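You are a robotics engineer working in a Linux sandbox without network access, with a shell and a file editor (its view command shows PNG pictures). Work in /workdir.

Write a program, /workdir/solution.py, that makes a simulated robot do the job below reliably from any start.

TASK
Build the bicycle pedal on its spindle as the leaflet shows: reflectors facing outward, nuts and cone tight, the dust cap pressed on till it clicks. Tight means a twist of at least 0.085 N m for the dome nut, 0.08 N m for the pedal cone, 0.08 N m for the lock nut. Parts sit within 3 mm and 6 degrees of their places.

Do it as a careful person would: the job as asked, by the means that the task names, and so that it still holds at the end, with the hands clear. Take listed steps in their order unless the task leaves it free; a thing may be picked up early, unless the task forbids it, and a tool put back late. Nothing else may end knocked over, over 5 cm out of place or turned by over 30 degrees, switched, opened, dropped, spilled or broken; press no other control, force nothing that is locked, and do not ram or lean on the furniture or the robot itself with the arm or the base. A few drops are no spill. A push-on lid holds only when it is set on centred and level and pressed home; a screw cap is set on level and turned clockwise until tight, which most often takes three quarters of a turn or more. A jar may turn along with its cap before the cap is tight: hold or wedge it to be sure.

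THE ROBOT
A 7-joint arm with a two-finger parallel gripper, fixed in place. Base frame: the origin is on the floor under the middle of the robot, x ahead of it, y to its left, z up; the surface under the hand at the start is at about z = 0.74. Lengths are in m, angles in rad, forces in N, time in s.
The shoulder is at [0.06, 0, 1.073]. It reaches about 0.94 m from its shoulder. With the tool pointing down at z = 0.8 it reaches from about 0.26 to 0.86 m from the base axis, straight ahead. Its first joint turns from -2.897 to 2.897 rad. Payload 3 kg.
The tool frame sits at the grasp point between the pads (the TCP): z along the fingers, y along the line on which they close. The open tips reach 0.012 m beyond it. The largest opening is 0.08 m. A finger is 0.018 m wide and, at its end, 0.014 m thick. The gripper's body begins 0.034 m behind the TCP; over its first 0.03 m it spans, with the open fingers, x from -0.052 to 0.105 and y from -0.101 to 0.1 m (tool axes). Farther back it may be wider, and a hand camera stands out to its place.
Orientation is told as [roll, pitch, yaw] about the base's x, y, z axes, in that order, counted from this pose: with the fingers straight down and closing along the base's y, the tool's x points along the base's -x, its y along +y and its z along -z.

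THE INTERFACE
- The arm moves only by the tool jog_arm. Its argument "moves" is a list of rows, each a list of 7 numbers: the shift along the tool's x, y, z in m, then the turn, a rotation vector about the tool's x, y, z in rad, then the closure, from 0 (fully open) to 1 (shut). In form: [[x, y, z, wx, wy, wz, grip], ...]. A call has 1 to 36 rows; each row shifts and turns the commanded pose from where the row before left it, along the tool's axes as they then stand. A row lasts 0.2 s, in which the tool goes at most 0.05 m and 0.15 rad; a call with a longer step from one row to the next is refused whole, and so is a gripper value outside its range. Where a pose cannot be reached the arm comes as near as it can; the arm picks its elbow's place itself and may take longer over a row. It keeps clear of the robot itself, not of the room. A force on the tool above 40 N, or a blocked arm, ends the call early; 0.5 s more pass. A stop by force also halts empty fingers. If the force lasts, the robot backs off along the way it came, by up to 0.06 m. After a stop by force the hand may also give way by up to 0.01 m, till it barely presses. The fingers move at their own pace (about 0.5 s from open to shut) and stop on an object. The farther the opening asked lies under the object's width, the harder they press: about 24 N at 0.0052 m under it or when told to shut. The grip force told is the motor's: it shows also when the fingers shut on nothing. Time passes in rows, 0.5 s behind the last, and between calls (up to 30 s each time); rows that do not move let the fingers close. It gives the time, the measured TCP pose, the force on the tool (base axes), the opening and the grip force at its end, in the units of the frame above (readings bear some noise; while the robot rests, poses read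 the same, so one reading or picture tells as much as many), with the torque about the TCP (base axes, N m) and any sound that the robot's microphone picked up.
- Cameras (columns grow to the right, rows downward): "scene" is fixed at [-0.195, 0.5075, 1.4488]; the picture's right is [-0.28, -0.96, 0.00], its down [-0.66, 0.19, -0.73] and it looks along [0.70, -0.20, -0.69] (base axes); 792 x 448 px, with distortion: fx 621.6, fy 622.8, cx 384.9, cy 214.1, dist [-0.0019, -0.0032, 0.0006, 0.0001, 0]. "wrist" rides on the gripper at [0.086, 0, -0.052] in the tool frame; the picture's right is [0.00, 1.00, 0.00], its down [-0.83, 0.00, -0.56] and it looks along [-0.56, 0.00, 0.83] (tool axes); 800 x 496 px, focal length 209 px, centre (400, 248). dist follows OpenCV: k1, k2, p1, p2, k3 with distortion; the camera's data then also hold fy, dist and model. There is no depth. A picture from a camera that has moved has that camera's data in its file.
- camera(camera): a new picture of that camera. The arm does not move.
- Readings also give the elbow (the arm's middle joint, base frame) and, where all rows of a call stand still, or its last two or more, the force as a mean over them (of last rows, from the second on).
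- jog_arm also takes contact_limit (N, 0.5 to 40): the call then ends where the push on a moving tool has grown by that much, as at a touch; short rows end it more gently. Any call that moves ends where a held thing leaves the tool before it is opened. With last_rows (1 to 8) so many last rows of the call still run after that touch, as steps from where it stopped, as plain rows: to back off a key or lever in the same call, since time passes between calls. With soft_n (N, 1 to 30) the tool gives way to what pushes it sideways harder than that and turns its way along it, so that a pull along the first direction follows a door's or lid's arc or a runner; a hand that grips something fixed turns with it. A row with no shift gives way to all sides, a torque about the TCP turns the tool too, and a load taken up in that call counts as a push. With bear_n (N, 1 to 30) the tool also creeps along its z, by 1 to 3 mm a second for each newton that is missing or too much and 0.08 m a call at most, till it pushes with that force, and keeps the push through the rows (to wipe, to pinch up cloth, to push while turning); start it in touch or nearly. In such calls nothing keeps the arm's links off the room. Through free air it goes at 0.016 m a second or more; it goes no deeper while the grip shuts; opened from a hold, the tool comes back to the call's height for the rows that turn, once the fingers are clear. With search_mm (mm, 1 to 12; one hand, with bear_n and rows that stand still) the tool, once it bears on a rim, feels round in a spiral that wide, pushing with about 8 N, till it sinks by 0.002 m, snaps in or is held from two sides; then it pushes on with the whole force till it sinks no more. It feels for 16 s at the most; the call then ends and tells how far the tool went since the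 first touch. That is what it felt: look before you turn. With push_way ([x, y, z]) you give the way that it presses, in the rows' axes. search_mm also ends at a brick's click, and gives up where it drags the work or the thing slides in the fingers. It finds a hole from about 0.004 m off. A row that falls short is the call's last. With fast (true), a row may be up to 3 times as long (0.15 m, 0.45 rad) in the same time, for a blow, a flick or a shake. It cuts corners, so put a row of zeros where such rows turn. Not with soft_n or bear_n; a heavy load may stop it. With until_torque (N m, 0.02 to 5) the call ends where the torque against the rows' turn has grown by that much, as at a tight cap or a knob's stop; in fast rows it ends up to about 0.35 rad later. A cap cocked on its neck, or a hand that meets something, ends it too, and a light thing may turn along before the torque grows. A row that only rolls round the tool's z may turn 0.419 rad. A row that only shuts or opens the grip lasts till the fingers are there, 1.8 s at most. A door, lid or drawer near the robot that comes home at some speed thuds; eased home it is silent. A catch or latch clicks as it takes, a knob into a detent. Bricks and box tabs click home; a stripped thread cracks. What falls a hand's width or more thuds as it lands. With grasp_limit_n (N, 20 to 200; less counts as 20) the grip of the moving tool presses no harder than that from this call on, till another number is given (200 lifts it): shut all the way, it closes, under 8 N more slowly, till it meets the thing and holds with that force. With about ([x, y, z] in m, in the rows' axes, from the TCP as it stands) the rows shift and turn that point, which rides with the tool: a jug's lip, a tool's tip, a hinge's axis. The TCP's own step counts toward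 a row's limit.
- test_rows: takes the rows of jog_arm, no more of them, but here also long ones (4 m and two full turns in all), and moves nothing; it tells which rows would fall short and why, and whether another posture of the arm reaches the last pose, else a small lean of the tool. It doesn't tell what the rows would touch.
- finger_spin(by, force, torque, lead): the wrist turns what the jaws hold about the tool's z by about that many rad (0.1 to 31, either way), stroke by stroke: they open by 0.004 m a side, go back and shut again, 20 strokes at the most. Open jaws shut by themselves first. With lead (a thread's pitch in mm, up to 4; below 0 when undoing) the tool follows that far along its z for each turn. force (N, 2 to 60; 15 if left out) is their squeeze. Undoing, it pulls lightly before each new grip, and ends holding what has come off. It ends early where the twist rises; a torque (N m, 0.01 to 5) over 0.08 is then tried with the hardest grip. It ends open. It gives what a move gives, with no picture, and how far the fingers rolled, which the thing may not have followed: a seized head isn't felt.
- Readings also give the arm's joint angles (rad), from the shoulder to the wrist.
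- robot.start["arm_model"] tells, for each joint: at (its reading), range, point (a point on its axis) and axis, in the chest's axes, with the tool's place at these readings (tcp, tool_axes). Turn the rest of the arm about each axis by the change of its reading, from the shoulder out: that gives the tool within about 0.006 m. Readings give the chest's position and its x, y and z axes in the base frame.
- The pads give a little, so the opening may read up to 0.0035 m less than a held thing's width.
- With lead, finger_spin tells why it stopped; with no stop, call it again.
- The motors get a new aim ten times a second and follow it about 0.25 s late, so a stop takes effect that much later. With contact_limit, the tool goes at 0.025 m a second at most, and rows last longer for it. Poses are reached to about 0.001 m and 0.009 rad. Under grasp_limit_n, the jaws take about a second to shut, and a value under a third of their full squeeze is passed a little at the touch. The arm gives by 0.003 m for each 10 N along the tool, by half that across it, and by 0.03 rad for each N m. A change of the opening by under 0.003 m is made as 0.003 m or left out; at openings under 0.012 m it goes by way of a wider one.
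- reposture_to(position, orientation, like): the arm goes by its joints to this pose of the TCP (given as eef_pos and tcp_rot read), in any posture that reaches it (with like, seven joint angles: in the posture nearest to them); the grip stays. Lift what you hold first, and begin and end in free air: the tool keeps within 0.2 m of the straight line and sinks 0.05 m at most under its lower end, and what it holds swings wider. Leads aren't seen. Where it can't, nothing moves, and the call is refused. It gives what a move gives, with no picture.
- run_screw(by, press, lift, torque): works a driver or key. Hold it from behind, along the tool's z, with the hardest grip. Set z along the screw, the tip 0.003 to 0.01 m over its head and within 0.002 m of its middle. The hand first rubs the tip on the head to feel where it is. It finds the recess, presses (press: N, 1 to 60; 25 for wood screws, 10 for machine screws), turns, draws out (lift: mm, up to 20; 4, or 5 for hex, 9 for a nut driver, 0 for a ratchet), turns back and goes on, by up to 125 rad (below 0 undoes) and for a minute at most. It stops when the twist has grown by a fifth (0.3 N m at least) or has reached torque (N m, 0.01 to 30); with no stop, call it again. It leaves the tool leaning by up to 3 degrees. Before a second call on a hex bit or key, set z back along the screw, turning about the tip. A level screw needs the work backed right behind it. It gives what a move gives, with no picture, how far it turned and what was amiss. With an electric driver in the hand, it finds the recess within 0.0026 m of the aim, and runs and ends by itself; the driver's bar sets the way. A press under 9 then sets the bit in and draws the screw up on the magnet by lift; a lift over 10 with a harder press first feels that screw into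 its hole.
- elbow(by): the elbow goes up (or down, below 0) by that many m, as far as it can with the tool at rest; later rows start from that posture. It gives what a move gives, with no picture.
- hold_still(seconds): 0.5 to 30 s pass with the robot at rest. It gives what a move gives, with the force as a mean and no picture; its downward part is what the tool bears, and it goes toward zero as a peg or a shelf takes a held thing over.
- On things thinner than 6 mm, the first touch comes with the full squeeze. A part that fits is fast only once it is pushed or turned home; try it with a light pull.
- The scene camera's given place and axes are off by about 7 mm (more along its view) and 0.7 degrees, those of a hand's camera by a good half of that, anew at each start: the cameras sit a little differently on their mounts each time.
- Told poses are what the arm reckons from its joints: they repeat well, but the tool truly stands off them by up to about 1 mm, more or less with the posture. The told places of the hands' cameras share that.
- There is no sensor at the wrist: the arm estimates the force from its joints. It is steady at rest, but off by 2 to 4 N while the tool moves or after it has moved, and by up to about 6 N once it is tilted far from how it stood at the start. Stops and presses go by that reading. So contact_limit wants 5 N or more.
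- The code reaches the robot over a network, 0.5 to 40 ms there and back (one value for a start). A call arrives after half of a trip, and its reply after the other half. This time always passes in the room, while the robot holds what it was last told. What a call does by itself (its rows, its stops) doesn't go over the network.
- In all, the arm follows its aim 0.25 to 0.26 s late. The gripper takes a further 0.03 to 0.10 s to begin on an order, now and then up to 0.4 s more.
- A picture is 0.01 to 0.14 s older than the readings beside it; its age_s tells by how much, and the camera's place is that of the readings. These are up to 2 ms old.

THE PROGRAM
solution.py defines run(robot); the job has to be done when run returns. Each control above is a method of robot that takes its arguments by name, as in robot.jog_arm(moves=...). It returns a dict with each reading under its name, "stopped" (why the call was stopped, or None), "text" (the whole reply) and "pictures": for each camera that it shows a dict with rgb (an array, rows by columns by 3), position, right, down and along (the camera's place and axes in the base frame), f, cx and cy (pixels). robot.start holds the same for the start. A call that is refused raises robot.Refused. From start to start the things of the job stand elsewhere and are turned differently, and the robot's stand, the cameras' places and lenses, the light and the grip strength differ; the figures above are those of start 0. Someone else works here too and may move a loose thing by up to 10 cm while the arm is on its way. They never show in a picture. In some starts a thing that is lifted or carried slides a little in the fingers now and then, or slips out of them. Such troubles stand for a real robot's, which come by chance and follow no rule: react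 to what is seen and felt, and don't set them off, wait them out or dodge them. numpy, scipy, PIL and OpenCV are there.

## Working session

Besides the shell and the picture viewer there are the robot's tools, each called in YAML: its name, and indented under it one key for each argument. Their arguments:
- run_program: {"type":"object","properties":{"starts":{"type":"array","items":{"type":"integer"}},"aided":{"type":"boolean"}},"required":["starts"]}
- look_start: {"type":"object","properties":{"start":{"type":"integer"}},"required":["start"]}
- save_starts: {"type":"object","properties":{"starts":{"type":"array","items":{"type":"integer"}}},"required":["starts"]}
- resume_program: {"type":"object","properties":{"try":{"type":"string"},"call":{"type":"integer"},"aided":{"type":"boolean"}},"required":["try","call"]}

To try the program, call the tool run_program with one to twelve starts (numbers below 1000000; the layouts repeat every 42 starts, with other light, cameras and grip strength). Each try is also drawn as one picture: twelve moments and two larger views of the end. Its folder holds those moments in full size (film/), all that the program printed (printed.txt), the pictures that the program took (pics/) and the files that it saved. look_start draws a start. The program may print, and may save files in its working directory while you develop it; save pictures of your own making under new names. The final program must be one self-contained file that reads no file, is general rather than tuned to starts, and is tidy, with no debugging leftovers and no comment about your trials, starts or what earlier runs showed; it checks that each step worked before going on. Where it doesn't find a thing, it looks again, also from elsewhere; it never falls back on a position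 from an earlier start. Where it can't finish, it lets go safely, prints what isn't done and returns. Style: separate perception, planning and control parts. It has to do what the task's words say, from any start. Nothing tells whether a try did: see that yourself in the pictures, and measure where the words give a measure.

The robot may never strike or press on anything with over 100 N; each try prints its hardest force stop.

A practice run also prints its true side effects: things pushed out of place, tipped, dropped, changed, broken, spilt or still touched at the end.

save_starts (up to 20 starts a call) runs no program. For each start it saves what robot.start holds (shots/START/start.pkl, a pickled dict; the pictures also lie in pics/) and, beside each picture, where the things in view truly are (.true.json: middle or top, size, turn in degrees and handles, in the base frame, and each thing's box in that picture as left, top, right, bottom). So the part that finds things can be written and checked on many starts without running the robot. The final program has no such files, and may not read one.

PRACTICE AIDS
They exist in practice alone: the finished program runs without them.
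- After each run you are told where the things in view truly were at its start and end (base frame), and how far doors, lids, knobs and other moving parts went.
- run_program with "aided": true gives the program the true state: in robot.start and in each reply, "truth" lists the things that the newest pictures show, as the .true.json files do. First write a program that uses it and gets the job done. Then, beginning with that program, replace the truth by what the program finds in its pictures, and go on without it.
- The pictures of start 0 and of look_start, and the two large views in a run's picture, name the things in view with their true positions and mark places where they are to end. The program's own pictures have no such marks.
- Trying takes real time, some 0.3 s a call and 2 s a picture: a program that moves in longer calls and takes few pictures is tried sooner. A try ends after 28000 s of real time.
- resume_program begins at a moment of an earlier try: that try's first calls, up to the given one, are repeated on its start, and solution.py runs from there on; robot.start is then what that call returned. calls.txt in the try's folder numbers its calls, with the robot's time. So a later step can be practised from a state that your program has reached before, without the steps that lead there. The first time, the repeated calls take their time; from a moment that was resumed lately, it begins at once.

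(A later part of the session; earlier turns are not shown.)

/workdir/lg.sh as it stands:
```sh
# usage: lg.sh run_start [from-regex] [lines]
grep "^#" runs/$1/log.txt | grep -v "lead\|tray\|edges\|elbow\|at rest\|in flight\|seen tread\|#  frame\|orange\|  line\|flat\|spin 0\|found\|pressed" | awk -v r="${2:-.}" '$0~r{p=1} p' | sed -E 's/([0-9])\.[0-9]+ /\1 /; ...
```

```bash
cd /workdir; sh lg.sh 048_start1056 "upside down" 90 | cut -c1-220
```

```text
SETBACK the lock nut is upside down [ 641. -361.  886.]
put down lock nut (409 -439 747 yaw -171.8 tilt -0.2 -0.4) lean 0
confirm lock nut (411 -438 748 yaw -175.2 tilt 0.0 0.0) moved 1.5 0.80
confirm lock nut (409 -439 748 yaw -170.2 tilt -0.0 0.0) moved 1.8 0.54
confirm lock nut (409 -439 748 yaw -170.5 tilt -0.0 -0.0) moved 0.2 0.59
took lock nut gap 13 lean -50 twist -59 hold (4 0.18 -6 yaw -70.8 tilt 43.9 0.2)
put down lock nut (415 -435 750 yaw -42.5 tilt 42.8 34.1) lean 23
SIGHTING lock nut [ 416. -436.  740.] (416 -440 746 yaw -51.3 tilt 44.7 35.9) 1.44
accept lock nut (416 -440 746 yaw -51.3 tilt 44.7 35.9) 1.44
confirm lock nut (416 -440 746 yaw -51.4 tilt 44.8 35.7) moved 0.5 0.53
confirm lock nut (416 -440 746 yaw -53.0 tilt 45.7 34.5) moved 0.3 0.54
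took lock nut gap 15 lean -40 twist 87 hold (-2 -0.07 -13 yaw -42.3 tilt 43.9 -0.9)
put down lock nut (422 -440 743 yaw -54.3 tilt 25.6 -10.7) lean 21
confirm lock nut (422 -441 740 yaw -50.5 tilt 0.0 0.0) moved 1.0 0.86
confirm lock nut (421 -441 739 yaw -50.3 tilt 0.0 0.0) moved 0.4 0.75
took lock nut gap 13 lean 0 twist 60 hold (-0 -0.12 -13 yaw -60.1 tilt -0.1 0.0)
lowered to [ 0 -0  6.28] [-2.8 -1.7 -0.2] False
felt [ 0 -0.4  6.3] [-2.4 -1.5  0.6]
seen lock nut (0 -0 -0 yaw 0.1 tilt 0.0 -0.0) 0.91
STEP dust cap
SQUARE 3 lag 1.7
SQUARE 2 lag 4.1
SETBACK the arm was stopped: stopped in row 2: the force on the tool passed its limit at 44 N (the readings ar
SETBACK the arm was stopped: stopped in row 2: the force on the tool passed its limit at 43 N (the readings ar
SQUARE 5 lag 1.7
confirm dust cap (562 -172 740 yaw -0.0 tilt -0.0 0.0) moved 0.5 0.59
confirm dust cap (562 -172 739 yaw 0.0 tilt -0.0 0.0) moved 0.2 0.60
took dust cap gap 29 lean -0 twist 49 hold (-0 -0.30 -32 yaw -30.1 tilt 0.1 0.2)
lowered to [-0 -0  1.7 ] [-1.1 -1.7 -2.4] False
seen dust cap (0 -0 1 yaw 0.0 tilt -0.0 -0.1) 0.79
SETBACK the dust cap is not in its place [ 638. -375.  912.]
seen dust cap (0 0 1 yaw 0.0 tilt -0.1 -0.2) 0.79
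MEND dust cap 1.3
seen dust cap (0 -0 1 yaw 0.0 tilt -0.1 0.1) 0.82
```

```bash
cd /workdir; cat src/g_job.py
```

```text
# ======================================================================================
# The leaflet's steps
# ======================================================================================

STROKE = pi / 3
ALONG = (0, pi)
FRAME_Z, TREAD_Z, PLATE_Z = 38.5, 3.1, 71.0


@dataclass(eq=False)
class Step:
    name: str
    kind: Kind
    seat: np.ndarray        # where the part belongs, counted from its carrier
    carrier: "Step"         # the step whose part takes it; None for the stand
    entry: float            # how far over its seat the part first meets the spindle, a rod or the slot
    stop: float             # how far over its seat it is let go, or meets its thread
    headings: tuple = ()    # for a part that is round or a nut: those of the hand that keep clear of the rest
    pitch: float = 0.0      # of its thread
    twist: float = 0.0      # N m to which it is tightened
    part: Part = None
    attempts: int = 0
    fast: bool = False      # the nut has been tightened, or the cap pressed home


def leaflet_steps():
    sides, turning = (turn(), turn(z=pi)), tuple(heading + STROKE / 2 for heading in ALONG)
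    frame = Step("frame", FRAME_KIND, shift(z=FRAME_Z), None, 104.5, 0)
    treads = [Step("tread", TREAD_KIND, side @ shift(ROD_X, 0, TREAD_Z), frame, 80, 0) for side in sides]
    return [
        Step("lower ball race", RACE_KIND, shift(z=36.5), None, 106.5, 75.5, ALL_ROUND),
        frame,
        *treads,
        *(Step("reflector", REFLECTOR_KIND, shift(9.7, 0, 8), tread, 60, 19) for tread in treads),
        Step("end plate", PLATE_KIND, shift(z=PLATE_Z), frame, 33.5, 0),
        *(Step("dome nut", DOME_KIND, side @ shift(ROD_X, 0, PLATE_Z + 4), frame, 8, 5.5, turning, 0.8, 0.1)
          for side in sides),
        Step("upper ball race", RACE_KIND, shift(z=117.8), None, 25.2, 5, (-0.4, 0, 0.4, pi - 0.4, pi, pi + 0.4)),
        Step("cone", CONE_KIND, shift(z=123.1), None, 20, 4.5, turning, 1.0, 0.12),
        Step("lock nut", LOCK_NUT_KIND, shift(z=133.1), None, 10, 7, ALL_ROUND, 1.0, 0.15),
        Step("dust cap", CAP_KIND, shift(z=75.4), frame, 35, 3.5, ALL_ROUND),
    ]


class Assembly:
    """Builds the pedal."""

    def __init__(self, shop):
        self.shop, self.arm = shop, shop.arm
        self.to_do, self.done = leaflet_steps(), []

    @property
    def frame(self):
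        return next(part for part in self.shop.parts if part.kind is FRAME_KIND)

    @property
    def treads(self):
        return [step for step in self.done if step.kind is TREAD_KIND]

    def seat_of(self, step):
        return (self.shop.stand if step.carrier is None else step.carrier.part.pose) @ step.seat

    def best_seat(self, step, hold):
        """Of a part's equivalent poses in its seat, the one that suits the arm best with this hold; and its cost."""
        seat, options = self.seat_of(step), []
        if step.headings:
            spins = np.array(step.headings) - heading_of(inv(hold))
        else:
            spins = np.arange(0, 2 * pi - 0.01, step.kind.period)
        for spin in spins:
            tool = seat @ turn(z=spin) @ inv(hold)
            tools = [tool, tool @ turn(z=STROKE)] if step.pitch else [tool]
            if all(reachable(tool, 0) for tool in tools):
                options.append((max(map(twist_cost, tools)), seat @ turn(z=spin)))
        return min(options, key=lambda option: option[0], default=(np.inf, None))[::-1]

    # ---- Checking ----

    def inspect(self, count=2):
        """Views of the pedal from that many sides. The frame has some play, and what it carries goes with it."""
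        shop, tools = self.shop, []
        hang = max([0] + [highest(shape, hold) for shape, hold in shop.load()])
        for heading in np.arange(12) * pi / 6:
            tool = drawn_in(shop.stand @ tool_pose((0, 0, max(172, 160 + hang)), heading) @ shift(x=-15))
            if reachable(tool) and heading % pi > 0.1 and (count > 2 or heading % (pi / 2) > 0.1):
                tools.append(tool)
        tools.sort(key=twist_of)
        now = twist_of(self.arm.aim)
        spans = [tools[first:first + 3 * count - 2:3] for first in range(len(tools))]
        spans = [span for span in spans if len(span) == max(map(len, spans))]
        chosen = min((way for span in spans for way in (span, span[::-1])), key=lambda way: abs(twist_of(way[0]) - now))
        views = [shop.look_from(tool) for tool in chosen]
        for top in [step for step in self.done if step.kind in (FRAME_KIND, PLATE_KIND)][-1:]:
            over = top.seat if top.carrier else np.eye(4)
            pose = fit_pose(top.kind.shape, self.frame.pose @ over, views, FRAME_PLAY, FINE, shop.screens(top.part))
            self.carry_along(self.frame, pose @ inv(over))
            note(' frame', ps(inv(self.shop.stand) @ self.frame.pose))  #D
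        for step in self.treads:
            self.measure(step, views)
        return views

    def carry_along(self, part, pose):
        """Gives a part on the pedal a new pose, and those that it carries with it."""
        for step in self.done:
            if step.carrier and step.carrier.part is part:
                self.carry_along(step.part, pose @ inv(part.pose) @ step.part.pose)
        part.pose = pose

    def measure(self, step, views):
        """Takes the pose of a part on the pedal anew. Returns whether it is seen there."""
        part, seat = step.part, self.seat_of(step)
        pose, score = fit_seated(part.kind, seat, views, self.shop.screens(part))
        note(' seen', step.name, ps(inv(seat) @ pose), '%.2f' % score)  #D
        if score > SEATED:
            self.carry_along(part, pose)
        return score > SEATED

    def offset(self, step):
        return inv(self.seat_of(step)) @ step.part.pose

    def review(self, step):
        """Looks at the pedal. Returns whether the step's part is on it; if it should be but is not, it is lost."""
        shop, part = self.shop, step.part
        views = self.inspect(3 if step.kind in (FRAME_KIND, TREAD_KIND) else 2)
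        if shop.held is part or norm((part.pose - shop.stand)[:2, 3]) > 50:
            return False
        part.lost = not (self.measure(step, views) or self.measure(step, self.inspect(4)))
        return not part.lost

    def is_home(self, step):
        """Pictures tell heights only roughly, so a part that stays where it is when worked on is given more leeway."""
        offset = self.offset(step)
        if (step.pitch or step.kind is CAP_KIND) and not step.fast:
            return False
        return norm(offset[:3, 3]) < min(1.1 + 0.5 * step.attempts, 2.8) and tilt_of(offset) < 0.07

    def askew(self, step):
        return abs(yaw_of(self.offset(step)))

    # ---- Fitting ----

    def line_up(self, goal):
        """Brings the held part to a pose, always by the same short way so that the joints' play repeats."""
        arm, hold = self.arm, self.shop.hold
        tool = goal @ inv(hold)
        run_in = carry(turn(z=bearing_of(goal[:3, 3])), [0, 2, 4])
        for _ in range(4):
            arm.move(shift(*run_in) @ tool, tool, tool, sync=False)
            miss = (goal - arm.measured @ hold)[:2, 3]
            if norm(miss) < 0.2:
                break
            tool = shift(*miss) @ tool
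        note('  line', miss.round(2))  #D
        return tool

    def lower(self, tool, seat, step):
        """Lowers the held part till its stop or till it sticks, slowly where it may; returns how far over its seat."""
        left = (self.arm.measured @ self.shop.hold - seat)[2, 3]
        while True:
            levels = [left]
            while levels[-1] > step.stop - 1:
                delicate = levels[-1] > step.entry - 5 or levels[-1] < step.stop + 9
                levels.append(levels[-1] - (1.2 if delicate else 3.5))
            self.arm.move(*(shift(z=level) @ tool for level in (*levels[1:-1], step.stop - 1)), contact_limit=7)
            before, left = left, (self.arm.measured @ self.shop.hold - seat)[2, 3]
            note('  lowered to', (self.arm.measured @ self.shop.hold - seat)[:3, 3].round(2), self.arm.force, bool(self.arm.reading['stopped']))  #D
            if left < step.stop + 1.2 or before - left < 1.2:
                return left

    def insert(self, step):
        """Threads the held part on as far as its stop; where it sticks, it is lifted a little and tried aside."""
        shop = self.shop
        seat, left = self.best_seat(step, shop.hold)[0], step.entry
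        if seat is None:
            shop.put_down()
            raise Setback(f"the {step.name} cannot be fitted as it was held")
        shop.travel(shift(z=step.entry + 10) @ seat @ inv(shop.hold))
        shop.check_hold()
        tag(step.name + ' hover')  #D
        for hop in hops(step.kind):
            rise = left + 1.5
            tool = shift(z=-rise) @ self.line_up(shift(z=rise) @ seat @ hop)
            if self.lower(tool, seat, step) > step.stop + 1.2:
                shop.check_hold()
            left = (self.arm.measured @ shop.hold - seat)[2, 3]
            if left < step.stop + 1.2:
                return
        raise Setback(f"the {step.name} sticks {left:.0f} mm over its seat")

    def feel_for_thread(self, step):
        """A nut that is upside down, which may not show, slides past the thread when it is pushed on."""
        arm, shop = self.arm, self.shop
        start = arm.aim
        arm.move(shift(z=2 - step.stop) @ start, shift(z=1 - step.stop) @ start, stride=1.2, contact_limit=7)
        note('  felt', (arm.measured @ shop.hold - self.seat_of(step))[:3, 3].round(1), arm.force)  #D
        if (arm.measured @ shop.hold - self.seat_of(step))[2, 3] < 0.4 * step.stop:
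            shop.hold, step.part.pose = overturned(step.kind, shop.hold), overturned(step.kind, step.part.pose)
            raise Setback(f"the {step.name} is upside down")
        arm.move(start, sync=False)

    def fit(self, step):
        """Puts the held part on the pedal and lets go of it; a nut is screwed down, and the cap pressed on."""
        step.fast = False
        self.insert(step)
        if step.kind is CAP_KIND:
            step.fast = self.arm.press(shift(z=-step.stop) @ self.arm.aim, 28)
        if step.kind in (CONE_KIND, LOCK_NUT_KIND):
            self.feel_for_thread(step)
        if step.pitch:
            self.arm.roll(STROKE)
        self.shop.release(8)
        if step.pitch:
            self.screw_down(step, step.stop)

    def hand_at(self, step, place):
        """A pose of the hand, fingers down, with the TCP at a place that is counted from the step's seat."""
        for grip in (tool_pose(place, heading) for heading in ALONG):
            seat = self.best_seat(step, inv(grip))[0]
            if seat is not None:
                return seat @ grip
        raise Setback(f"the hand cannot get at the {step.name}")

    def approach(self, tool, gap):
        """Lowers the hand, opened that wide, to a pose on the pedal."""
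        self.shop.rise(TABLE_Z + 172)
        self.arm.jaws(gap)
        self.shop.travel(shift(z=max(20, TABLE_Z + 172 - tool[2, 3])) @ tool)

    def screw_down(self, step, rise):
        """Runs a nut down from that far over its seat, the last turns with an eye on the twist, and tightens it."""
        arm, start = self.arm, self.hand_at(step, (0, 0, TIP + 2.3))
        arm.go(start)
        arm.strokes(round((rise / step.pitch - 2.3) * 2 * pi / STROKE), STROKE, start)
        stroke = partial(arm.spin, start, by=STROKE, lead=step.pitch)
        for _ in range(24):
            if stroke(torque=step.twist):
                stroke(torque=1.4 * step.twist)
                step.fast = stroke(torque=step.twist)
            if step.fast or arm.gap < step.kind.width + 3:
                return

    def square_up(self, step, lag):
        """Takes a tread by its outer end and turns it into line, and beyond that by the angle by which it lags.

        The frame goes along first, as far as its pegs let it.
        """
        error = yaw_of(self.offset(step))
        play = wrap(yaw_of(self.frame.pose) - yaw_of(self.shop.stand), pi) + np.sign(error) * 0.04
        goal = self.frame.pose @ turn(z=-play) @ step.seat @ turn(z=-np.sign(error) * lag)
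        grip = min((tool_pose((16, 0, 61.5), heading) for heading in ALONG),
                   key=lambda grip: (not reachable(goal @ grip, 0), twist_cost(goal @ grip)))
        start = self.seat_of(step) @ turn(z=error) @ grip
        self.approach(start, 44)
        self.arm.reach_down(start)
        self.arm.jaws(0)
        self.arm.move(goal @ grip, goal @ grip, sweep=0.03, sync=False)
        self.arm.jaws(36)

    def mend(self, step):
        """Works on a part that is on the pedal, but not home."""
        shop, kind = self.shop, step.kind
        rise = self.offset(step)[2, 3]
        note(' MEND', step.name, '%.1f' % rise)  #D
        if step.pitch:
            start = self.hand_at(step, (0, 0, TIP + 2.3))
            self.approach(start, kind.width + 8)
            self.arm.reach_down(start)
            if rise < 1:    # the twist of a nut that is tight already does not rise, so it is eased first
                self.arm.roll(STROKE)
                self.arm.strokes(3, -STROKE, self.arm.aim)
            self.screw_down(step, min(rise, step.stop))
            step.fast |= rise < 1 and step.attempts > 2     # not even the hardest grip moves it
        elif kind in (CAP_KIND, REFLECTOR_KIND):
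            top = self.hand_at(step, (4 * (kind is REFLECTOR_KIND), 0, kind.shape.skeleton[:, 2].max() + TIP))
            self.approach(shift(z=rise) @ top, 0)
            self.arm.go(shift(z=rise + 8) @ top)
            self.arm.press(top, 36 if kind is CAP_KIND else 6)
            step.fast = True
        else:
            tool = step.part.pose @ inv(self.seat_of(step)) @ self.hand_at(step, (0, 0, kind.grip_height))
            self.approach(tool, kind.width + 12)
            shop.grip(step.part, Grasp(tool, kind.width))
            self.fit(step)

    def attempt(self, step):
        """Takes a step up from whatever state the last attempt has left, and checks the outcome."""
        shop = self.shop
        step.attempts += 1
        on_pedal = step.attempts > 1 and self.review(step)
        if not (on_pedal and self.is_home(step)):
            if on_pedal:
                self.mend(step)
            else:
                shop.fetch(step.part)
                self.fit(step)
            shop.rise(TABLE_Z + 172)
            if not (self.review(step) and self.is_home(step)):
                raise Setback(f"the {step.name} is not in its place")

    def straighten(self, last_chance):
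        """The treads can turn on their rods while the other parts are fitted. The cap will be in the way of them."""
        count, tolerance, lag = (4, 0.04, 0.03) if last_chance else (2, 0.17, 0.0)
        if last_chance:
            self.inspect(count)
        for _ in range(8):
            worst = max(self.treads, key=self.askew, default=None)
            if worst is None or self.askew(worst) < tolerance:
                return
            note(' SQUARE %.1f lag %.1f' % (np.degrees(self.askew(worst)), np.degrees(lag)))  #D
            side = np.sign(yaw_of(self.offset(worst)))
            self.square_up(worst, lag)
            self.inspect(count)
            lag = np.clip(lag + side * yaw_of(self.offset(worst)), 0, 0.2)

    def choose_part(self, step):
        """Of the parts that are left for a step, the nearest of those that can be taken as they rest."""
        def trouble(part):
            return part.lost, not any(fitting_grasps(part, self.shop.room(part))), norm(part.pose[:2, 3])

        parts = [part for part in self.shop.parts if part.kind is step.kind and not part.fitted]
        for part in parts:
            part.use_cost = lambda hold: max(self.best_seat(step, turn(z=slip) @ hold)[1] for slip in (-0.08, 0.08))
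        return min(parts, key=trouble)

    def build(self):
        shop = self.shop
        while self.to_do:
            step = self.to_do[0]
            note('STEP', step.name)  #D
            shop.persist(partial(self.straighten, step.kind is CAP_KIND))
            step.part = self.choose_part(step)
            inject(self, step)  #D
            shop.persist(partial(self.attempt, step))
            step.part.fitted = True
            self.done.append(self.to_do.pop(0))

    def faults(self):
        return ([f"the {step.name} is not fitted" for step in self.to_do]
                + [f"a tread stands {np.degrees(self.askew(step)):.0f} degrees askew"
                   for step in self.treads if self.askew(step) > np.radians(6)])


def run(robot):
    robot = Spy(robot)  #D
    shop = Workshop(Arm(robot))
    robot.arm = shop.arm  #D
    assembly = Assembly(shop)
    try:
        shop.persist(shop.survey, 3)
        shop.clear_the_way()
        assembly.build()
    except Exception as reason:     # whatever has gone wrong, the hand still has to let go safely
        print(f"Stopped: {reason}.")
        import traceback; note('EXC', traceback.format_exc())  #D
    finally:  #D
        dump()  #D
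    shop.withdraw()
    faults = assembly.faults()
    print(f"Not done: {'; '.join(faults)}." if faults else "The pedal is built.")
```

```bash
cd /workdir; cat src/e_arm.py; cat src/f_workshop.py
```

```text
# ======================================================================================
# Control
# ======================================================================================

class Unfinished(Exception):
    """The job cannot be finished."""


class Setback(Exception):
    """A step went wrong in a way that another attempt may mend."""


class NoGrasp(Setback):
    """The hand cannot get at a part in the way that is needed."""


class Dropped(Setback):
    def __str__(self):
        return "the part has left the fingers"


class Arm:
    """Moves the hand to poses in the base frame, keeping track of the pose last commanded."""

    def __init__(self, robot):
        self.robot, self.reading = robot, robot.start
        self.mount, self.clarity = CAMERA_MOUNT, 1.0
        self.closure = float(np.clip(1 - self.gap / OPEN, 0, 1)) if self.reading["grasp_force"] < 5 else 1.0
        self.offset = np.zeros(3)
        self.aim = self.measured

    @property
    def gap(self):
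        return 1000 * self.reading["finger_gap"]

    @property
    def force(self):
        return np.array(self.reading["wrist_force"])

    @property
    def measured(self):
        """The tool's pose by the last reading, shifted into the frame in which the hand camera is told."""
        axes = Rotation.from_euler("xyz", self.reading["tcp_rot"]).as_matrix() @ POINTING_DOWN[:3, :3]
        return make_pose(axes, 1000 * np.array(self.reading["eef_pos"]) + self.offset)

    def call(self, control, **arguments):
        try:
            return getattr(self.robot, control)(**arguments)
        except self.robot.Refused as refusal:
            raise Setback(f"the robot refused a call: {refusal}") from refusal

    def look(self):
        view = View(self.call("camera", camera="wrist")["pictures"]["wrist"], self.mount, self.gap, self.clarity)
        change = 0.8 * (view.tool - self.measured)[:3, 3]
        self.offset = self.offset + change
        self.aim = shift(*change) @ self.aim
        return view

    def rows_to(self, goals, stride, sweep):
        """Rows that lead straight from goal to goal, and the commanded pose after each."""
        rows, poses = [], [self.aim]
        for goal in goals:
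            start = poses[-1]
            count = path_length(start, goal, stride, sweep)
            for share in np.arange(1, count + 1) / count:
                step = inv(poses[-1]) @ between(start, goal, share)
                slide, swing = step[:3, 3].round(1), rotvec(step).round(3)
                rows.append([*map(float, slide / 1000), *map(float, swing), self.closure])
                poses.append(poses[-1] @ shift(*slide) @ turn(*swing))
        return rows, poses

    def can_reach(self, *goals):
        rows = self.rows_to(goals, 200, 0.6)[0]
        with suppress(Setback):
            return "every row is in reach" in self.call("test_rows", moves=rows[:36])["text"]
        return False

    def raise_elbow(self):
        """The elbow drifts aside as the arm works, while the plans count on its being up."""
        way = wrist_of(self.aim) - SHOULDER
        aside = (1000 * np.array(self.reading["elbow"]) - SHOULDER) @ [-way[1], way[0], 0] / norm(way[:2])
        if abs(aside) > 60:
            self.reading = self.call("elbow", by=0.2)
            note('  elbow %.0f -> %.0f' % (aside, (1000 * np.array(self.reading["elbow"]) - SHOULDER) @ [-way[1], way[0], 0] / norm(way[:2])), (self.measured - self.aim)[:3, 3].round(1))  #D

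    def move(self, *goals, stride=40.0, sweep=0.14, sync=True, **limits):
        """Returns whether the hand came to the last goal without a stop."""
        rows, poses = self.rows_to(goals, stride, sweep)
        for first in range(0, len(rows), 36):
            self.reading = self.call("jog_arm", moves=rows[first:first + 36], **limits)
            stop = self.reading["stopped"]
            if stop:
                self.aim = self.stop_pose(poses[first:first + 37]) if "row's line" in stop else self.measured
                if "left the tool" in stop:
                    raise Dropped
                return False
        self.aim = poses[-1]
        slack = (self.measured - self.aim)[:3, 3]
        self.aim = shift(*(0.3 * slack * (sync and norm(slack) < 1.5))) @ self.aim
        return True

    def stop_pose(self, poses):
        """After a touch, the commanded pose is that point of the rows' path which lies nearest to the tool."""
        measured, options = self.measured, []
        for start, end in zip(poses, poses[1:]):
            way, rest = (np.r_[step[:3, 3], 100 * rotvec(step)] for step in (inv(start) @ end, inv(start) @ measured))
            share = np.clip(way @ rest / max(way @ way, 1e-9), 0, 1)
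            options.append((norm(rest - share * way), between(start, end, share)))
        miss, pose = min(options, key=lambda option: option[0])
        return pose if miss < 3 else measured

    def go(self, *goals, **options):
        """Moves through free air, and makes sure of having arrived."""
        for _ in range(3):
            if not self.move(*goals, goals[-1], **options):
                raise Setback(f"the arm was stopped: {self.reading['stopped']}")
            miss = inv(self.aim) @ self.measured
            if norm(miss[:3, 3]) < 1.6 and norm(rotvec(miss)) < 0.013:
                return
            self.aim, goals = self.measured, goals[-1:]
        if norm(miss[:3, 3]) > 4:
            raise Setback("the arm does not reach its goal")

    def reach_down(self, goal):
        """Lowers the open hand round a part, gently."""
        for _ in range(2):
            if self.move(goal, goal, goal, stride=4, contact_limit=9):
                break
        if norm((self.measured - goal)[:3, 3]) > 2.5:
            raise Setback("the hand does not come down to the part")

    def press(self, goal, most):
        """Pushes down harder and harder at a pose, up to that many N. Returns whether something has clicked."""
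        for depth in np.arange(0, 14, 1.5):
            free = self.move(shift(z=-depth) @ goal, shift(z=-depth) @ goal, stride=1.5, sync=False)
            note('  pressed', self.reading.get('heard'), self.force, (self.measured - goal)[:3, 3].round(1))  #D
            if "snap" in self.reading.get("heard", ""):
                return True
            if not free or self.force[2] > most or (self.measured - goal)[2, 3] < -3:
                break
        return False

    def jaws(self, gap):
        self.closure = float(np.clip(1 - gap / OPEN, 0, 1))
        self.reading = self.call("jog_arm", moves=[[0.0] * 6 + [self.closure]])

    def roll(self, angle):
        self.move(self.aim @ turn(z=angle), self.aim @ turn(z=angle))

    def strokes(self, count, angle, start):
        """Turns a nut clockwise stroke by stroke, beginning and ending with open jaws at the pose start."""
        def rows(roll, closure):
            return [[0.0] * 6 + [closure]] + [[0.0] * 5 + [roll / 3, closure]] * 3 + [[0.0] * 6 + [closure]]

        for first in range(0, count, 3):
            stroke = rows(angle, 1.0) + rows(-angle, self.closure)
            self.reading = self.call("jog_arm", moves=stroke * min(3, count - first))
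            if "thud" in self.reading.get("heard", ""):
                raise Setback("something has fallen")
            if self.reading["stopped"]:
                self.aim = self.measured
                self.jaws(OPEN * (1 - self.closure))
            self.go(start)

    def spin(self, start, **how):
        """A stroke of the robot's own nut turning, which ends with open jaws. Returns whether the twist was reached."""
        self.go(start)
        self.reading = self.call("finger_spin", **how)
        self.aim, self.closure = self.measured, float(np.clip(1 - self.gap / OPEN, 0, 1))
        note('  spin', how['torque'], self.reading['text'][self.reading['text'].find('fingers rolled'):][:64].replace('\n', ' '))  #D
        return "twist at the wrist rose" in self.reading["text"]


# ======================================================================================
# Finding and fetching parts
# ======================================================================================

class Workshop:
    """Knows where things are, and fetches parts."""

    def __init__(self, arm):
        self.arm = arm
        self.stand = self.tray = self.leaflet = self.table = None
        self.evidence = self.background = None      # the survey's views: whole, and with the kit's parts left out
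        self.other_leaflets, self.parts, self.failed_grasps = [], [], []
        self.held = self.hold = self.taken_with = None

    def fixtures(self):
        things = (STAND, self.stand), (TRAY, self.tray), *product([LEAFLET], [self.leaflet, *self.other_leaflets])
        return [(shape, pose) for shape, pose in things if pose is not None]

    def obstacles(self, *but):
        return self.fixtures() + [(part.kind.shape, part.pose) for part in self.parts
                                  if not part.lost and part not in (self.held, *but)]

    def loose_parts(self, *but):
        return [part for part in self.parts if not (part.fitted or part.lost or part in (self.held, *but))]

    def screens(self, part):
        """The things that may hide a part from the camera."""
        at = self.arm.aim if part is self.held else part.pose
        return [(shape, pose) for shape, pose in self.obstacles(part) if norm((pose - at)[:2, 3]) < 130 + shape.radius]

    def room(self, *but):
        return Room(self.table, self.evidence, self.obstacles(*but), self.failed_grasps)

    def load(self):
        return [(self.held.kind.shape, self.hold)] if self.held else []

    def travel(self, goal):
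        self.arm.go(*route(self.arm.aim, goal, self.arm.gap, self.obstacles(), self.load()))
        if self.has_dropped():
            raise Dropped
        self.arm.raise_elbow()

    def look_from(self, tool):
        self.travel(tool)
        view = self.arm.look()
        view.hand += [(shape, view.tool @ hold) for shape, hold in self.load()]
        return view

    def look_at(self, place, twists):
        """Close views of a place, one for each twist with which the arm gets there."""
        arm, views = self.arm, []
        for twist in twists:
            for tool in islice(viewpoints(place, twist, arm.gap, self.obstacles()), 4):
                if arm.can_reach(*route(arm.aim, tool, arm.gap, self.obstacles())):
                    views.append(self.look_from(tool))
                    break
        return views

    def rise(self, height):
        self.arm.go(drawn_in(shift(z=max(0, height - self.arm.aim[2, 3])) @ self.arm.aim, 4), stride=15)

    # ---- Finding ----

    def first_views(self):
        """The pictures at the start, then ones from a sweep high over the tables."""
        pictures = self.arm.robot.start["pictures"]
        yield View(pictures["scene"])
        yield View(pictures["wrist"], self.arm.mount, self.arm.gap)
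        first = bearing_of(self.arm.aim[:3, 3])
        for bearing in (*np.arange(first, 1.9, 0.5), *np.arange(1.5, -1.9, -0.5)):
            self.arm.go(lookout(carry(upright(*SHOULDER, bearing), [520, 0, 0])))
            yield self.arm.look()

    def find_fixtures(self):
        """Finds the tray, the stand and the leaflet; returns the views from above that showed them."""
        self.rise(LOOKOUT_Z)
        for view in self.first_views():
            work = find_work(Evidence([view]), SHOULDER, 900)
            if work:
                tray, stand = work
                near = np.sign(wrap(bearing_of(self.arm.aim[:3, 3]) - bearing_of(stand[:3, 3]))) or 1
                views = [self.look_from(lookout(stand[:3, 3], 130 * side)) for side in (near, -near)]
                evidence = Evidence(views)
                work = find_work(evidence, tray[:3, 3], 150)
                if work:
                    self.tray, self.stand = work
                    self.leaflet = find_leaflet(evidence, self.stand)
                    return views
        raise Unfinished("the stand and the tray of the pedal's kit were not found")

    def beside_stand(self, side):
        place = self.stand[:3, 3] + carry(turn(z=yaw_of(self.leaflet)), [270 * side, -20, 190])
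        return within_reach(place, bearing_of(place))

    def survey(self):
        """Looks at the stand from all round, which also shows how the hand camera sits, and finds the parts."""
        far = self.find_fixtures()
        side = np.sign(wrap(bearing_of(self.arm.aim[:3, 3]) - bearing_of(self.stand[:3, 3]))) or 1
        far.append(self.look_from(self.beside_stand(side)))
        place = self.stand[:3, 3] + [0, 0, 170]
        near = [self.look_from(drawn_in(tool_pose(place, bearing_of(place) + twist) @ shift(x=-15)))
                for twist in np.radians([-100, -45, 10, 65, 120, 180])]
        far.append(self.look_from(self.beside_stand(-side)))
        self.stand, self.arm.mount, score = calibrate(refined(Evidence(near), STAND_PATTERN, self.stand), near, far)
        note('stand', ps(self.stand), 'cal %.2f' % score, (inv(CAMERA_MOUNT) @ self.arm.mount)[:3, 3].round(1))  #D
        if score < 0.6 * SHARP:
            raise Setback("the pictures of the stand do not agree")
        for view in near + far:
            view.clarity = self.arm.clarity = min(1, score / SHARP)
        self.evidence = Evidence(near + far)
        self.leaflet = refined(self.evidence, LEAFLET_PATTERN, self.leaflet)
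        self.other_leaflets = other_leaflets(self.evidence, self.leaflet)
        note('others', *map(ps, self.other_leaflets))  #D
        self.tray = fit_pose(TRAY, refined(self.evidence, TRAY_PATTERN, self.tray), near + far, ON_TABLE, COARSE)
        note('tray', ps(self.tray), 'leaflet', ps(self.leaflet))  #D
        self.parts = [Part(kind, self.tray @ place, place, stowed=True) for kind, place in TRAY_PLACES]
        self.parts += [Part(kind, self.stand, lost=True) for kind in LOOSE_KINDS]
        self.table = table_top(self.evidence, self.stand[:3, 3])
        for _ in range(2):      # the parts that are found first may hide others in some of the views
            find_parts(near + far, self.parts, self.stand[:3, 3], self.table, self.obstacles())
        self.background = Evidence(near + far, self.obstacles()[len(self.fixtures()):])

    def follow_tray(self, views):
        """Follows the tray if it has been moved, with the parts that are still in it."""
        before, self.tray = self.tray, follow_tray(self.tray, views)
        for part in self.parts:
            if part.stowed and (part.lost or self.tray is not before):
                pose, score = settle(part.kind, [self.tray @ part.place], views, self.screens(part))
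                note(' tray', ps(self.tray), part.kind.name, part.lost, '%.2f' % score)  #D
                if score > SEEN or not part.lost:
                    part.pose, part.lost = pose if score > SEEN else self.tray @ part.place, False

    def check_neighbours(self, views, place):
        """A falling part may knock others. Returns the loose parts round a place that are no longer where they were."""
< truncated lines 310-335 >
..., [-220, 40, 0], [220, 40, 0], [220, -170, 0]])
        yield []
        yield [self.look_from(lookout(self.stand[:3, 3], 130 * side)) for side in SIDES]
        for places, twist in ((around, 0.3), (around[::-1], 2.4)):
            yield [view for place in places for view in self.look_at(place, [twist])]

    def locate(self, part):
        """Searches for a lost part: where it was last known, then ever farther afield. Returns whether it is found."""
        views, visited, knocked, best = [], [], [], (None, 0.0)
        for tour in self.tours():
            views += tour
            places = list(self.leads(part, views, self.stand[:3, 3], 480)[0][:4]) if tour else [part.pose[:3, 3]]
            while places and best[1] < CERTAIN:
                place = on_table(places.pop(0))
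                if any(norm(place - other) < 60 for other in visited):
                    continue
                visited.append(place)
                views += self.look_at(place, (0, 1.6, pi)) or [self.look_from(lookout(place))]
                self.follow_tray(views[-3:])
                if not part.lost:
                    return True
                knocked += [(other, views[-3:]) for other in self.check_neighbours(views[-3:], place)]
                pose, merit = self.sighting(part, views[-3:], place)
                note(' SIGHTING', part.kind.name, place.round(), pose is not None and ps(pose), '%.2f' % merit)  #D
                middle = on_table(carry(pose, part.kind.shape.middle)) if merit > LIKELY else place
                if all(norm(middle - other) >= 60 for other in visited):
                    places.insert(0, middle)
                else:
                    best = best_of([best, (pose, merit)])
            if best[1] > (CONVINCING if tour else CERTAIN):
                break
        else:
            find_parts(views, [part], self.stand[:3, 3], self.table, self.obstacles())
        self.accept(part, *best)
        for other, near in knocked:
            self.accept(other, *self.sighting(other, near, other.pose[:3, 3]))
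        return not part.lost

    def accept(self, part, pose, merit):
        if part.lost and merit > LIKELY:
            part.pose, part.lost = pose, False
            part.stowed = part.place is not None and norm((pose - self.tray @ part.place)[:3, 3]) < 3
            note(' accept', part.kind.name, ps(pose), '%.2f' % merit)  #D

    def confirm(self, part, views):
        """Checks that a part is where it was thought to be, and takes its pose anew.

        A faint match counts for more each time that a search has led back to the same spot.
        """
        guesses = [part.pose] if part.stowed else lookalikes(part.kind, part.pose)
        pose, score = settle(part.kind, guesses, views, self.screens(part))
        note(' confirm', part.kind.name, ps(pose), 'moved %.1f' % norm((pose - part.pose)[:3, 3]), '%.2f' % score)  #D
        doubts = sum(norm(place - part.pose[:3, 3]) < 8 for place in part.missed_at)
        if score < SEEN * max(0.5, 1 - 0.15 * doubts):
            part.lost, part.missed_at = True, (*part.missed_at, part.pose[:3, 3])
            raise Setback(f"the {part.kind.name} is not where it was")
        part.pose = pose

    # ---- Fetching ----

    def pick(self, part, plan):
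        """Takes a part with the grasp that plan() gives, planning anew if the part turns out to rest otherwise."""
        def as_expected(distance, angle):
            change = inv(expected) @ part.pose
            return norm(change[:3, 3]) < distance and norm(rotvec(change)) < angle

        arm, views = self.arm, []
        for distance in (1.5, 3, 5, 5):
            grasp, expected = plan(), part.pose
            if (not views or norm(rotvec(inv(arm.aim) @ grasp.tool)) > 0.3 or norm((arm.aim - grasp.tool)[:2, 3]) > 25
                    or abs(arm.gap - grasp.gap) > 3):
                self.rise(TABLE_Z + 110)
                arm.jaws(grasp.gap)
                views.append(self.look_from(drawn_in(shift(z=max(45, TABLE_Z + 110 - grasp.tool[2, 3])) @ grasp.tool)))
                self.confirm(part, views)
            if as_expected(distance, distance / 30):
                arm.go(drawn_in(shift(z=26) @ part.pose @ inv(expected) @ grasp.tool, 4))
                views.append(arm.look())
                self.confirm(part, views)
                if as_expected(distance + 3, 0.2):
                    tool = part.pose @ inv(expected) @ grasp.tool
                    return self.grip(part, replace(grasp, tool=shift(z=max(0, (grasp.tool - tool)[2, 3])) @ tool))
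        raise Setback(f"the pictures of the {part.kind.name} do not agree")

    def grip(self, part, grasp):
        """Lowers the open hand from over a part, closes it, looks how it holds the part, and lifts that."""
        arm, kind = self.arm, part.kind
        self.failed_grasps.append(grasp.tool)
        arm.reach_down(grasp.tool)
        arm.jaws(0)
        if not max(0.7 * min(kind.width, grasp.width) - 1, 1) < arm.gap < grasp.width + 3:
            part.lost = True
            raise Setback(f"the jaws closed to {arm.gap:.1f} mm on the {kind.name}")
        self.failed_grasps = []
        view = arm.look()
        tag(kind.name + ' gripped')  #D
        self.hold = hold_at_rest(kind, part.pose, view, self.screens(part))
        self.held, self.taken_with, part.stowed = part, Grasp(view.tool, arm.gap), False
        note(' took', kind.name, 'gap %.1f' % arm.gap, 'lean %.0f twist %.0f' % (np.degrees(lean_of(arm.aim[2, :3])), np.degrees(twist_of(arm.aim))), 'hold', ps(POINTING_DOWN @ self.hold))  #D
        for tool in way_out(arm.aim, arm.gap, self.obstacles(), self.load()):
            note(' WAY OUT', (tool - arm.aim)[:3, 3].round())  #D
            arm.move(tool, stride=4, contact_limit=9)
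        self.rise(arm.aim[2, 3] + 25)

    def has_dropped(self):
        return self.held and self.arm.gap < 0.4 * self.taken_with.width

    def check_hold(self):
        """Looks at how the part hangs in the fingers."""
        if self.has_dropped():
            raise Dropped
        self.hold = hold_in_flight(self.held.kind, self.hold, self.arm.look(), self.screens(self.held))

    def release(self, opening=10):
        part, self.held = self.held, None
        part.pose = self.arm.measured @ self.hold
        self.arm.jaws(self.arm.gap + opening)

    def landing(self, part, hold, width, spots, *via):
        """The best pose in which the arm can set a part down, coming by way of some others; or None."""
        room, start = self.room(part), (self.arm.aim, *via)[-1]
        for _, tool in islice(landings(part, hold, width, spots, room), 12):
            way = route(start, drawn_in(shift(z=15) @ tool, 4), width, room.obstacles, [(part.kind.shape, hold)])
            if self.arm.can_reach(*via, *way, tool):
                return tool
        return None

    def put_down(self):
        """Leaves the held part on the table, upright or one step nearer to that; failing this, where it was taken."""
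        arm, part = self.arm, self.held
        tool = self.landing(part, self.hold, arm.gap, self.room().free_spots(part.pose[:3, 3]))
        tool = self.taken_with.tool if tool is None else tool
        self.travel(drawn_in(shift(z=15) @ tool, 4))
        for _ in range(2):
            arm.move(shift(z=-0.5) @ tool, stride=1.5, contact_limit=6)
        self.release()
        self.rise(TABLE_Z + 120)
        note(' put down', part.kind.name, ps(part.pose), 'lean %.0f' % np.degrees(lean_of(arm.aim[2, :3])))  #D
        if tool is self.taken_with.tool:
            return
        if tilt_of(part.pose) < part.kind.steadiness + 0.1:
            part.pose = upright(*on_table(part.pose[:3, 3]), yaw_of(part.pose))
            part.lost = part.kind is REFLECTOR_KIND     # it topples easily, which a single view does not show
        else:
            flat = laid_flat(part.kind, part.pose, ())
            part.pose, part.lost = flat, norm(rotvec(inv(flat) @ part.pose)) > 0.4

    def bring_closer(self, part, others=rescuing_grasps):
        """Moves a part to a free spot within easy reach."""
        def plan():
            spots = self.room(part).free_spots(part.pose[:3, 3])
            for grasp in islice(moving_grasps(part, spots, self.room(part), others), 25):
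                way = route(self.arm.aim, drawn_in(shift(z=60) @ grasp.tool), grasp.gap, self.obstacles())
                if self.arm.can_reach(*way, grasp.tool) and self.landing(
                        part, inv(grasp.tool) @ part.pose, grasp.width, spots, *way) is not None:
                    return grasp
            raise NoGrasp(f"there is no way to take the {part.kind.name}")

        self.pick(part, plan)
        self.put_down()

    def make_room(self, part):
        """Moves aside the loose part that is most in the way of taking another."""
        loose = self.loose_parts(part)
        room, things = self.room(part, *loose), [(other.kind.shape, other.pose) for other in loose]
        grasp = next(moving_grasps(part, room.free_spots(part.pose[:3, 3]), room), None)
        gaps = clearances(grasp.tool, grasp.gap, things)[1:] if grasp else ()
        if min(gaps, default=np.inf) > 10:
            raise NoGrasp(f"there is no way to take the {part.kind.name}")
        note(' MAKE ROOM', loose[gaps.argmin()].kind.name, gaps.min())  #D
        self.bring_closer(loose[gaps.argmin()])

    def rake(self, part):
        """Pushes a part that is beyond the hand's reach along the table, with a tread as the rake."""
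        def plan():
            for grasp in fitting_grasps(tread, self.room(tread)):
                if any(raking_strokes(part, inv(grasp.tool) @ tread.pose, self.room(part, tread))):
                    return grasp
            raise NoGrasp(f"the {part.kind.name} is out of reach")

        arm = self.arm
        treads = [other for other in self.loose_parts(part) if other.kind is TREAD_KIND]
        if not treads:
            raise NoGrasp(f"the {part.kind.name} is out of reach")
        tread = min(treads, key=lambda tread: norm(tread.pose[:2, 3]))
        self.pick(tread, plan)
        for start, end in islice(raking_strokes(part, self.hold, self.room(part)), 1):
            note(' RAKE', ps(start), ps(end))  #D
            self.travel(drawn_in(shift(z=30) @ start, 4))
            self.check_hold()
            arm.reach_down(start)
            part.pose, part.lost = shift(*(end - start)[:3, 3]) @ part.pose, True
            arm.move(end, stride=4, contact_limit=9)
            self.rise(arm.aim[2, 3] + 40)
        self.put_down()

    def drag(self, part):
        """Draws a part out of a corner, with a fingertip bearing on it."""
        arm = self.arm
        for above, start, end in islice(dragging_strokes(part, self.room(part)), 12):
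            if arm.can_reach(*route(arm.aim, above, OPEN, self.obstacles()), start, end):
                note(' DRAG', ps(start), (end - start)[:3, 3].round())  #D
                self.rise(TABLE_Z + 110)
                arm.jaws(OPEN)
                self.travel(above)
                part.lost, self.failed_grasps = True, [start]
                arm.move(shift(z=4) @ start, stride=4, contact_limit=9)
                arm.move(shift(z=-4) @ start, shift(z=-4) @ start, stride=1.5, contact_limit=6)
                start, way = shift(z=-1.5) @ arm.aim, shift(*(end - start)[:3, 3])
                arm.move(start, start, sync=False)
                arm.move(way @ start, way @ start, stride=3, contact_limit=15)
                part.pose = way @ part.pose
                return self.rise(arm.aim[2, 3] + 40)
        raise NoGrasp(f"there is no way to take the {part.kind.name}")

    def make_accessible(self, part):
        """Does something about a part that cannot be taken for fitting as it rests."""
        remedies = self.bring_closer, self.make_room, self.rake, partial(self.bring_closer, others=searched_grasps)
        for remedy in (self.drag, *remedies) if len(self.failed_grasps) > 2 else (*remedies, self.drag):
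            with suppress(NoGrasp):
                return remedy(part)
        raise NoGrasp(f"there is no way to take the {part.kind.name}")

    def fetch(self, part):
        """Ends with the part in the fingers, in a hold that suits its fitting."""
        def plan():
            grasp = next(fitting_grasps(part, self.room(part)), None)
            if grasp is None or len(self.failed_grasps) > 2:
                raise NoGrasp(f"the {part.kind.name} cannot be taken as it rests")
            return grasp

        if self.held:
            self.put_down()
        for _ in range(7):
            if part.lost and not self.locate(part):
                raise Unfinished(f"the {part.kind.name} is nowhere to be seen")
            try:
                return self.pick(part, plan)
            except NoGrasp:
                self.make_accessible(part)
        raise Setback(f"the {part.kind.name} does not come to rest upright")

    def clear_the_way(self):
        """Brings closer those parts that are out of reach, or that the growing pedal would hem in."""
        def attempt(part):
            if self.held:
                self.put_down()
            room = Room(self.table, self.evidence, [*self.fixtures(), (WHOLE_PEDAL, self.stand)])
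            with suppress(NoGrasp):
                for _ in range(4):
                    if (not part.lost or self.locate(part)) and not any(fitting_grasps(part, room)):
                        self.make_accessible(part)

        for part in self.parts:
            if part.place is None:
                self.persist(lambda: attempt(part))

    # ---- Mending ----

    def persist(self, action, attempts=10):
        """Repeats an action until it goes through, drawing the hand back after each setback."""
        for _ in range(attempts):
            try:
                return action()
            except Setback as setback:
                print(f"Setback: {setback}.")
                note('SETBACK', setback, self.arm.aim[:3, 3].round())  #D
                self.draw_back()
        raise Unfinished("there were too many setbacks")

    def draw_back(self):
        """Lifts the hand clear, and takes note if it has lost what it held."""
        for _ in range(2):
            with suppress(Setback):
                if self.has_dropped():
                    self.held.pose, self.held.lost, self.held = self.arm.measured @ self.hold, True, None
                if not self.held and self.arm.closure == 1:
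                    self.arm.jaws(self.arm.gap + 10)
                return self.rise(max(TABLE_Z + 170, self.arm.aim[2, 3] + 20))

    def withdraw(self):
        """Leaves what the hand holds on the table, and lifts the hand clear of everything."""
        def attempt():
            if self.held:
                self.put_down()
            self.rise(LOOKOUT_Z)

        with suppress(Exception):
            self.persist(attempt, 3)
```

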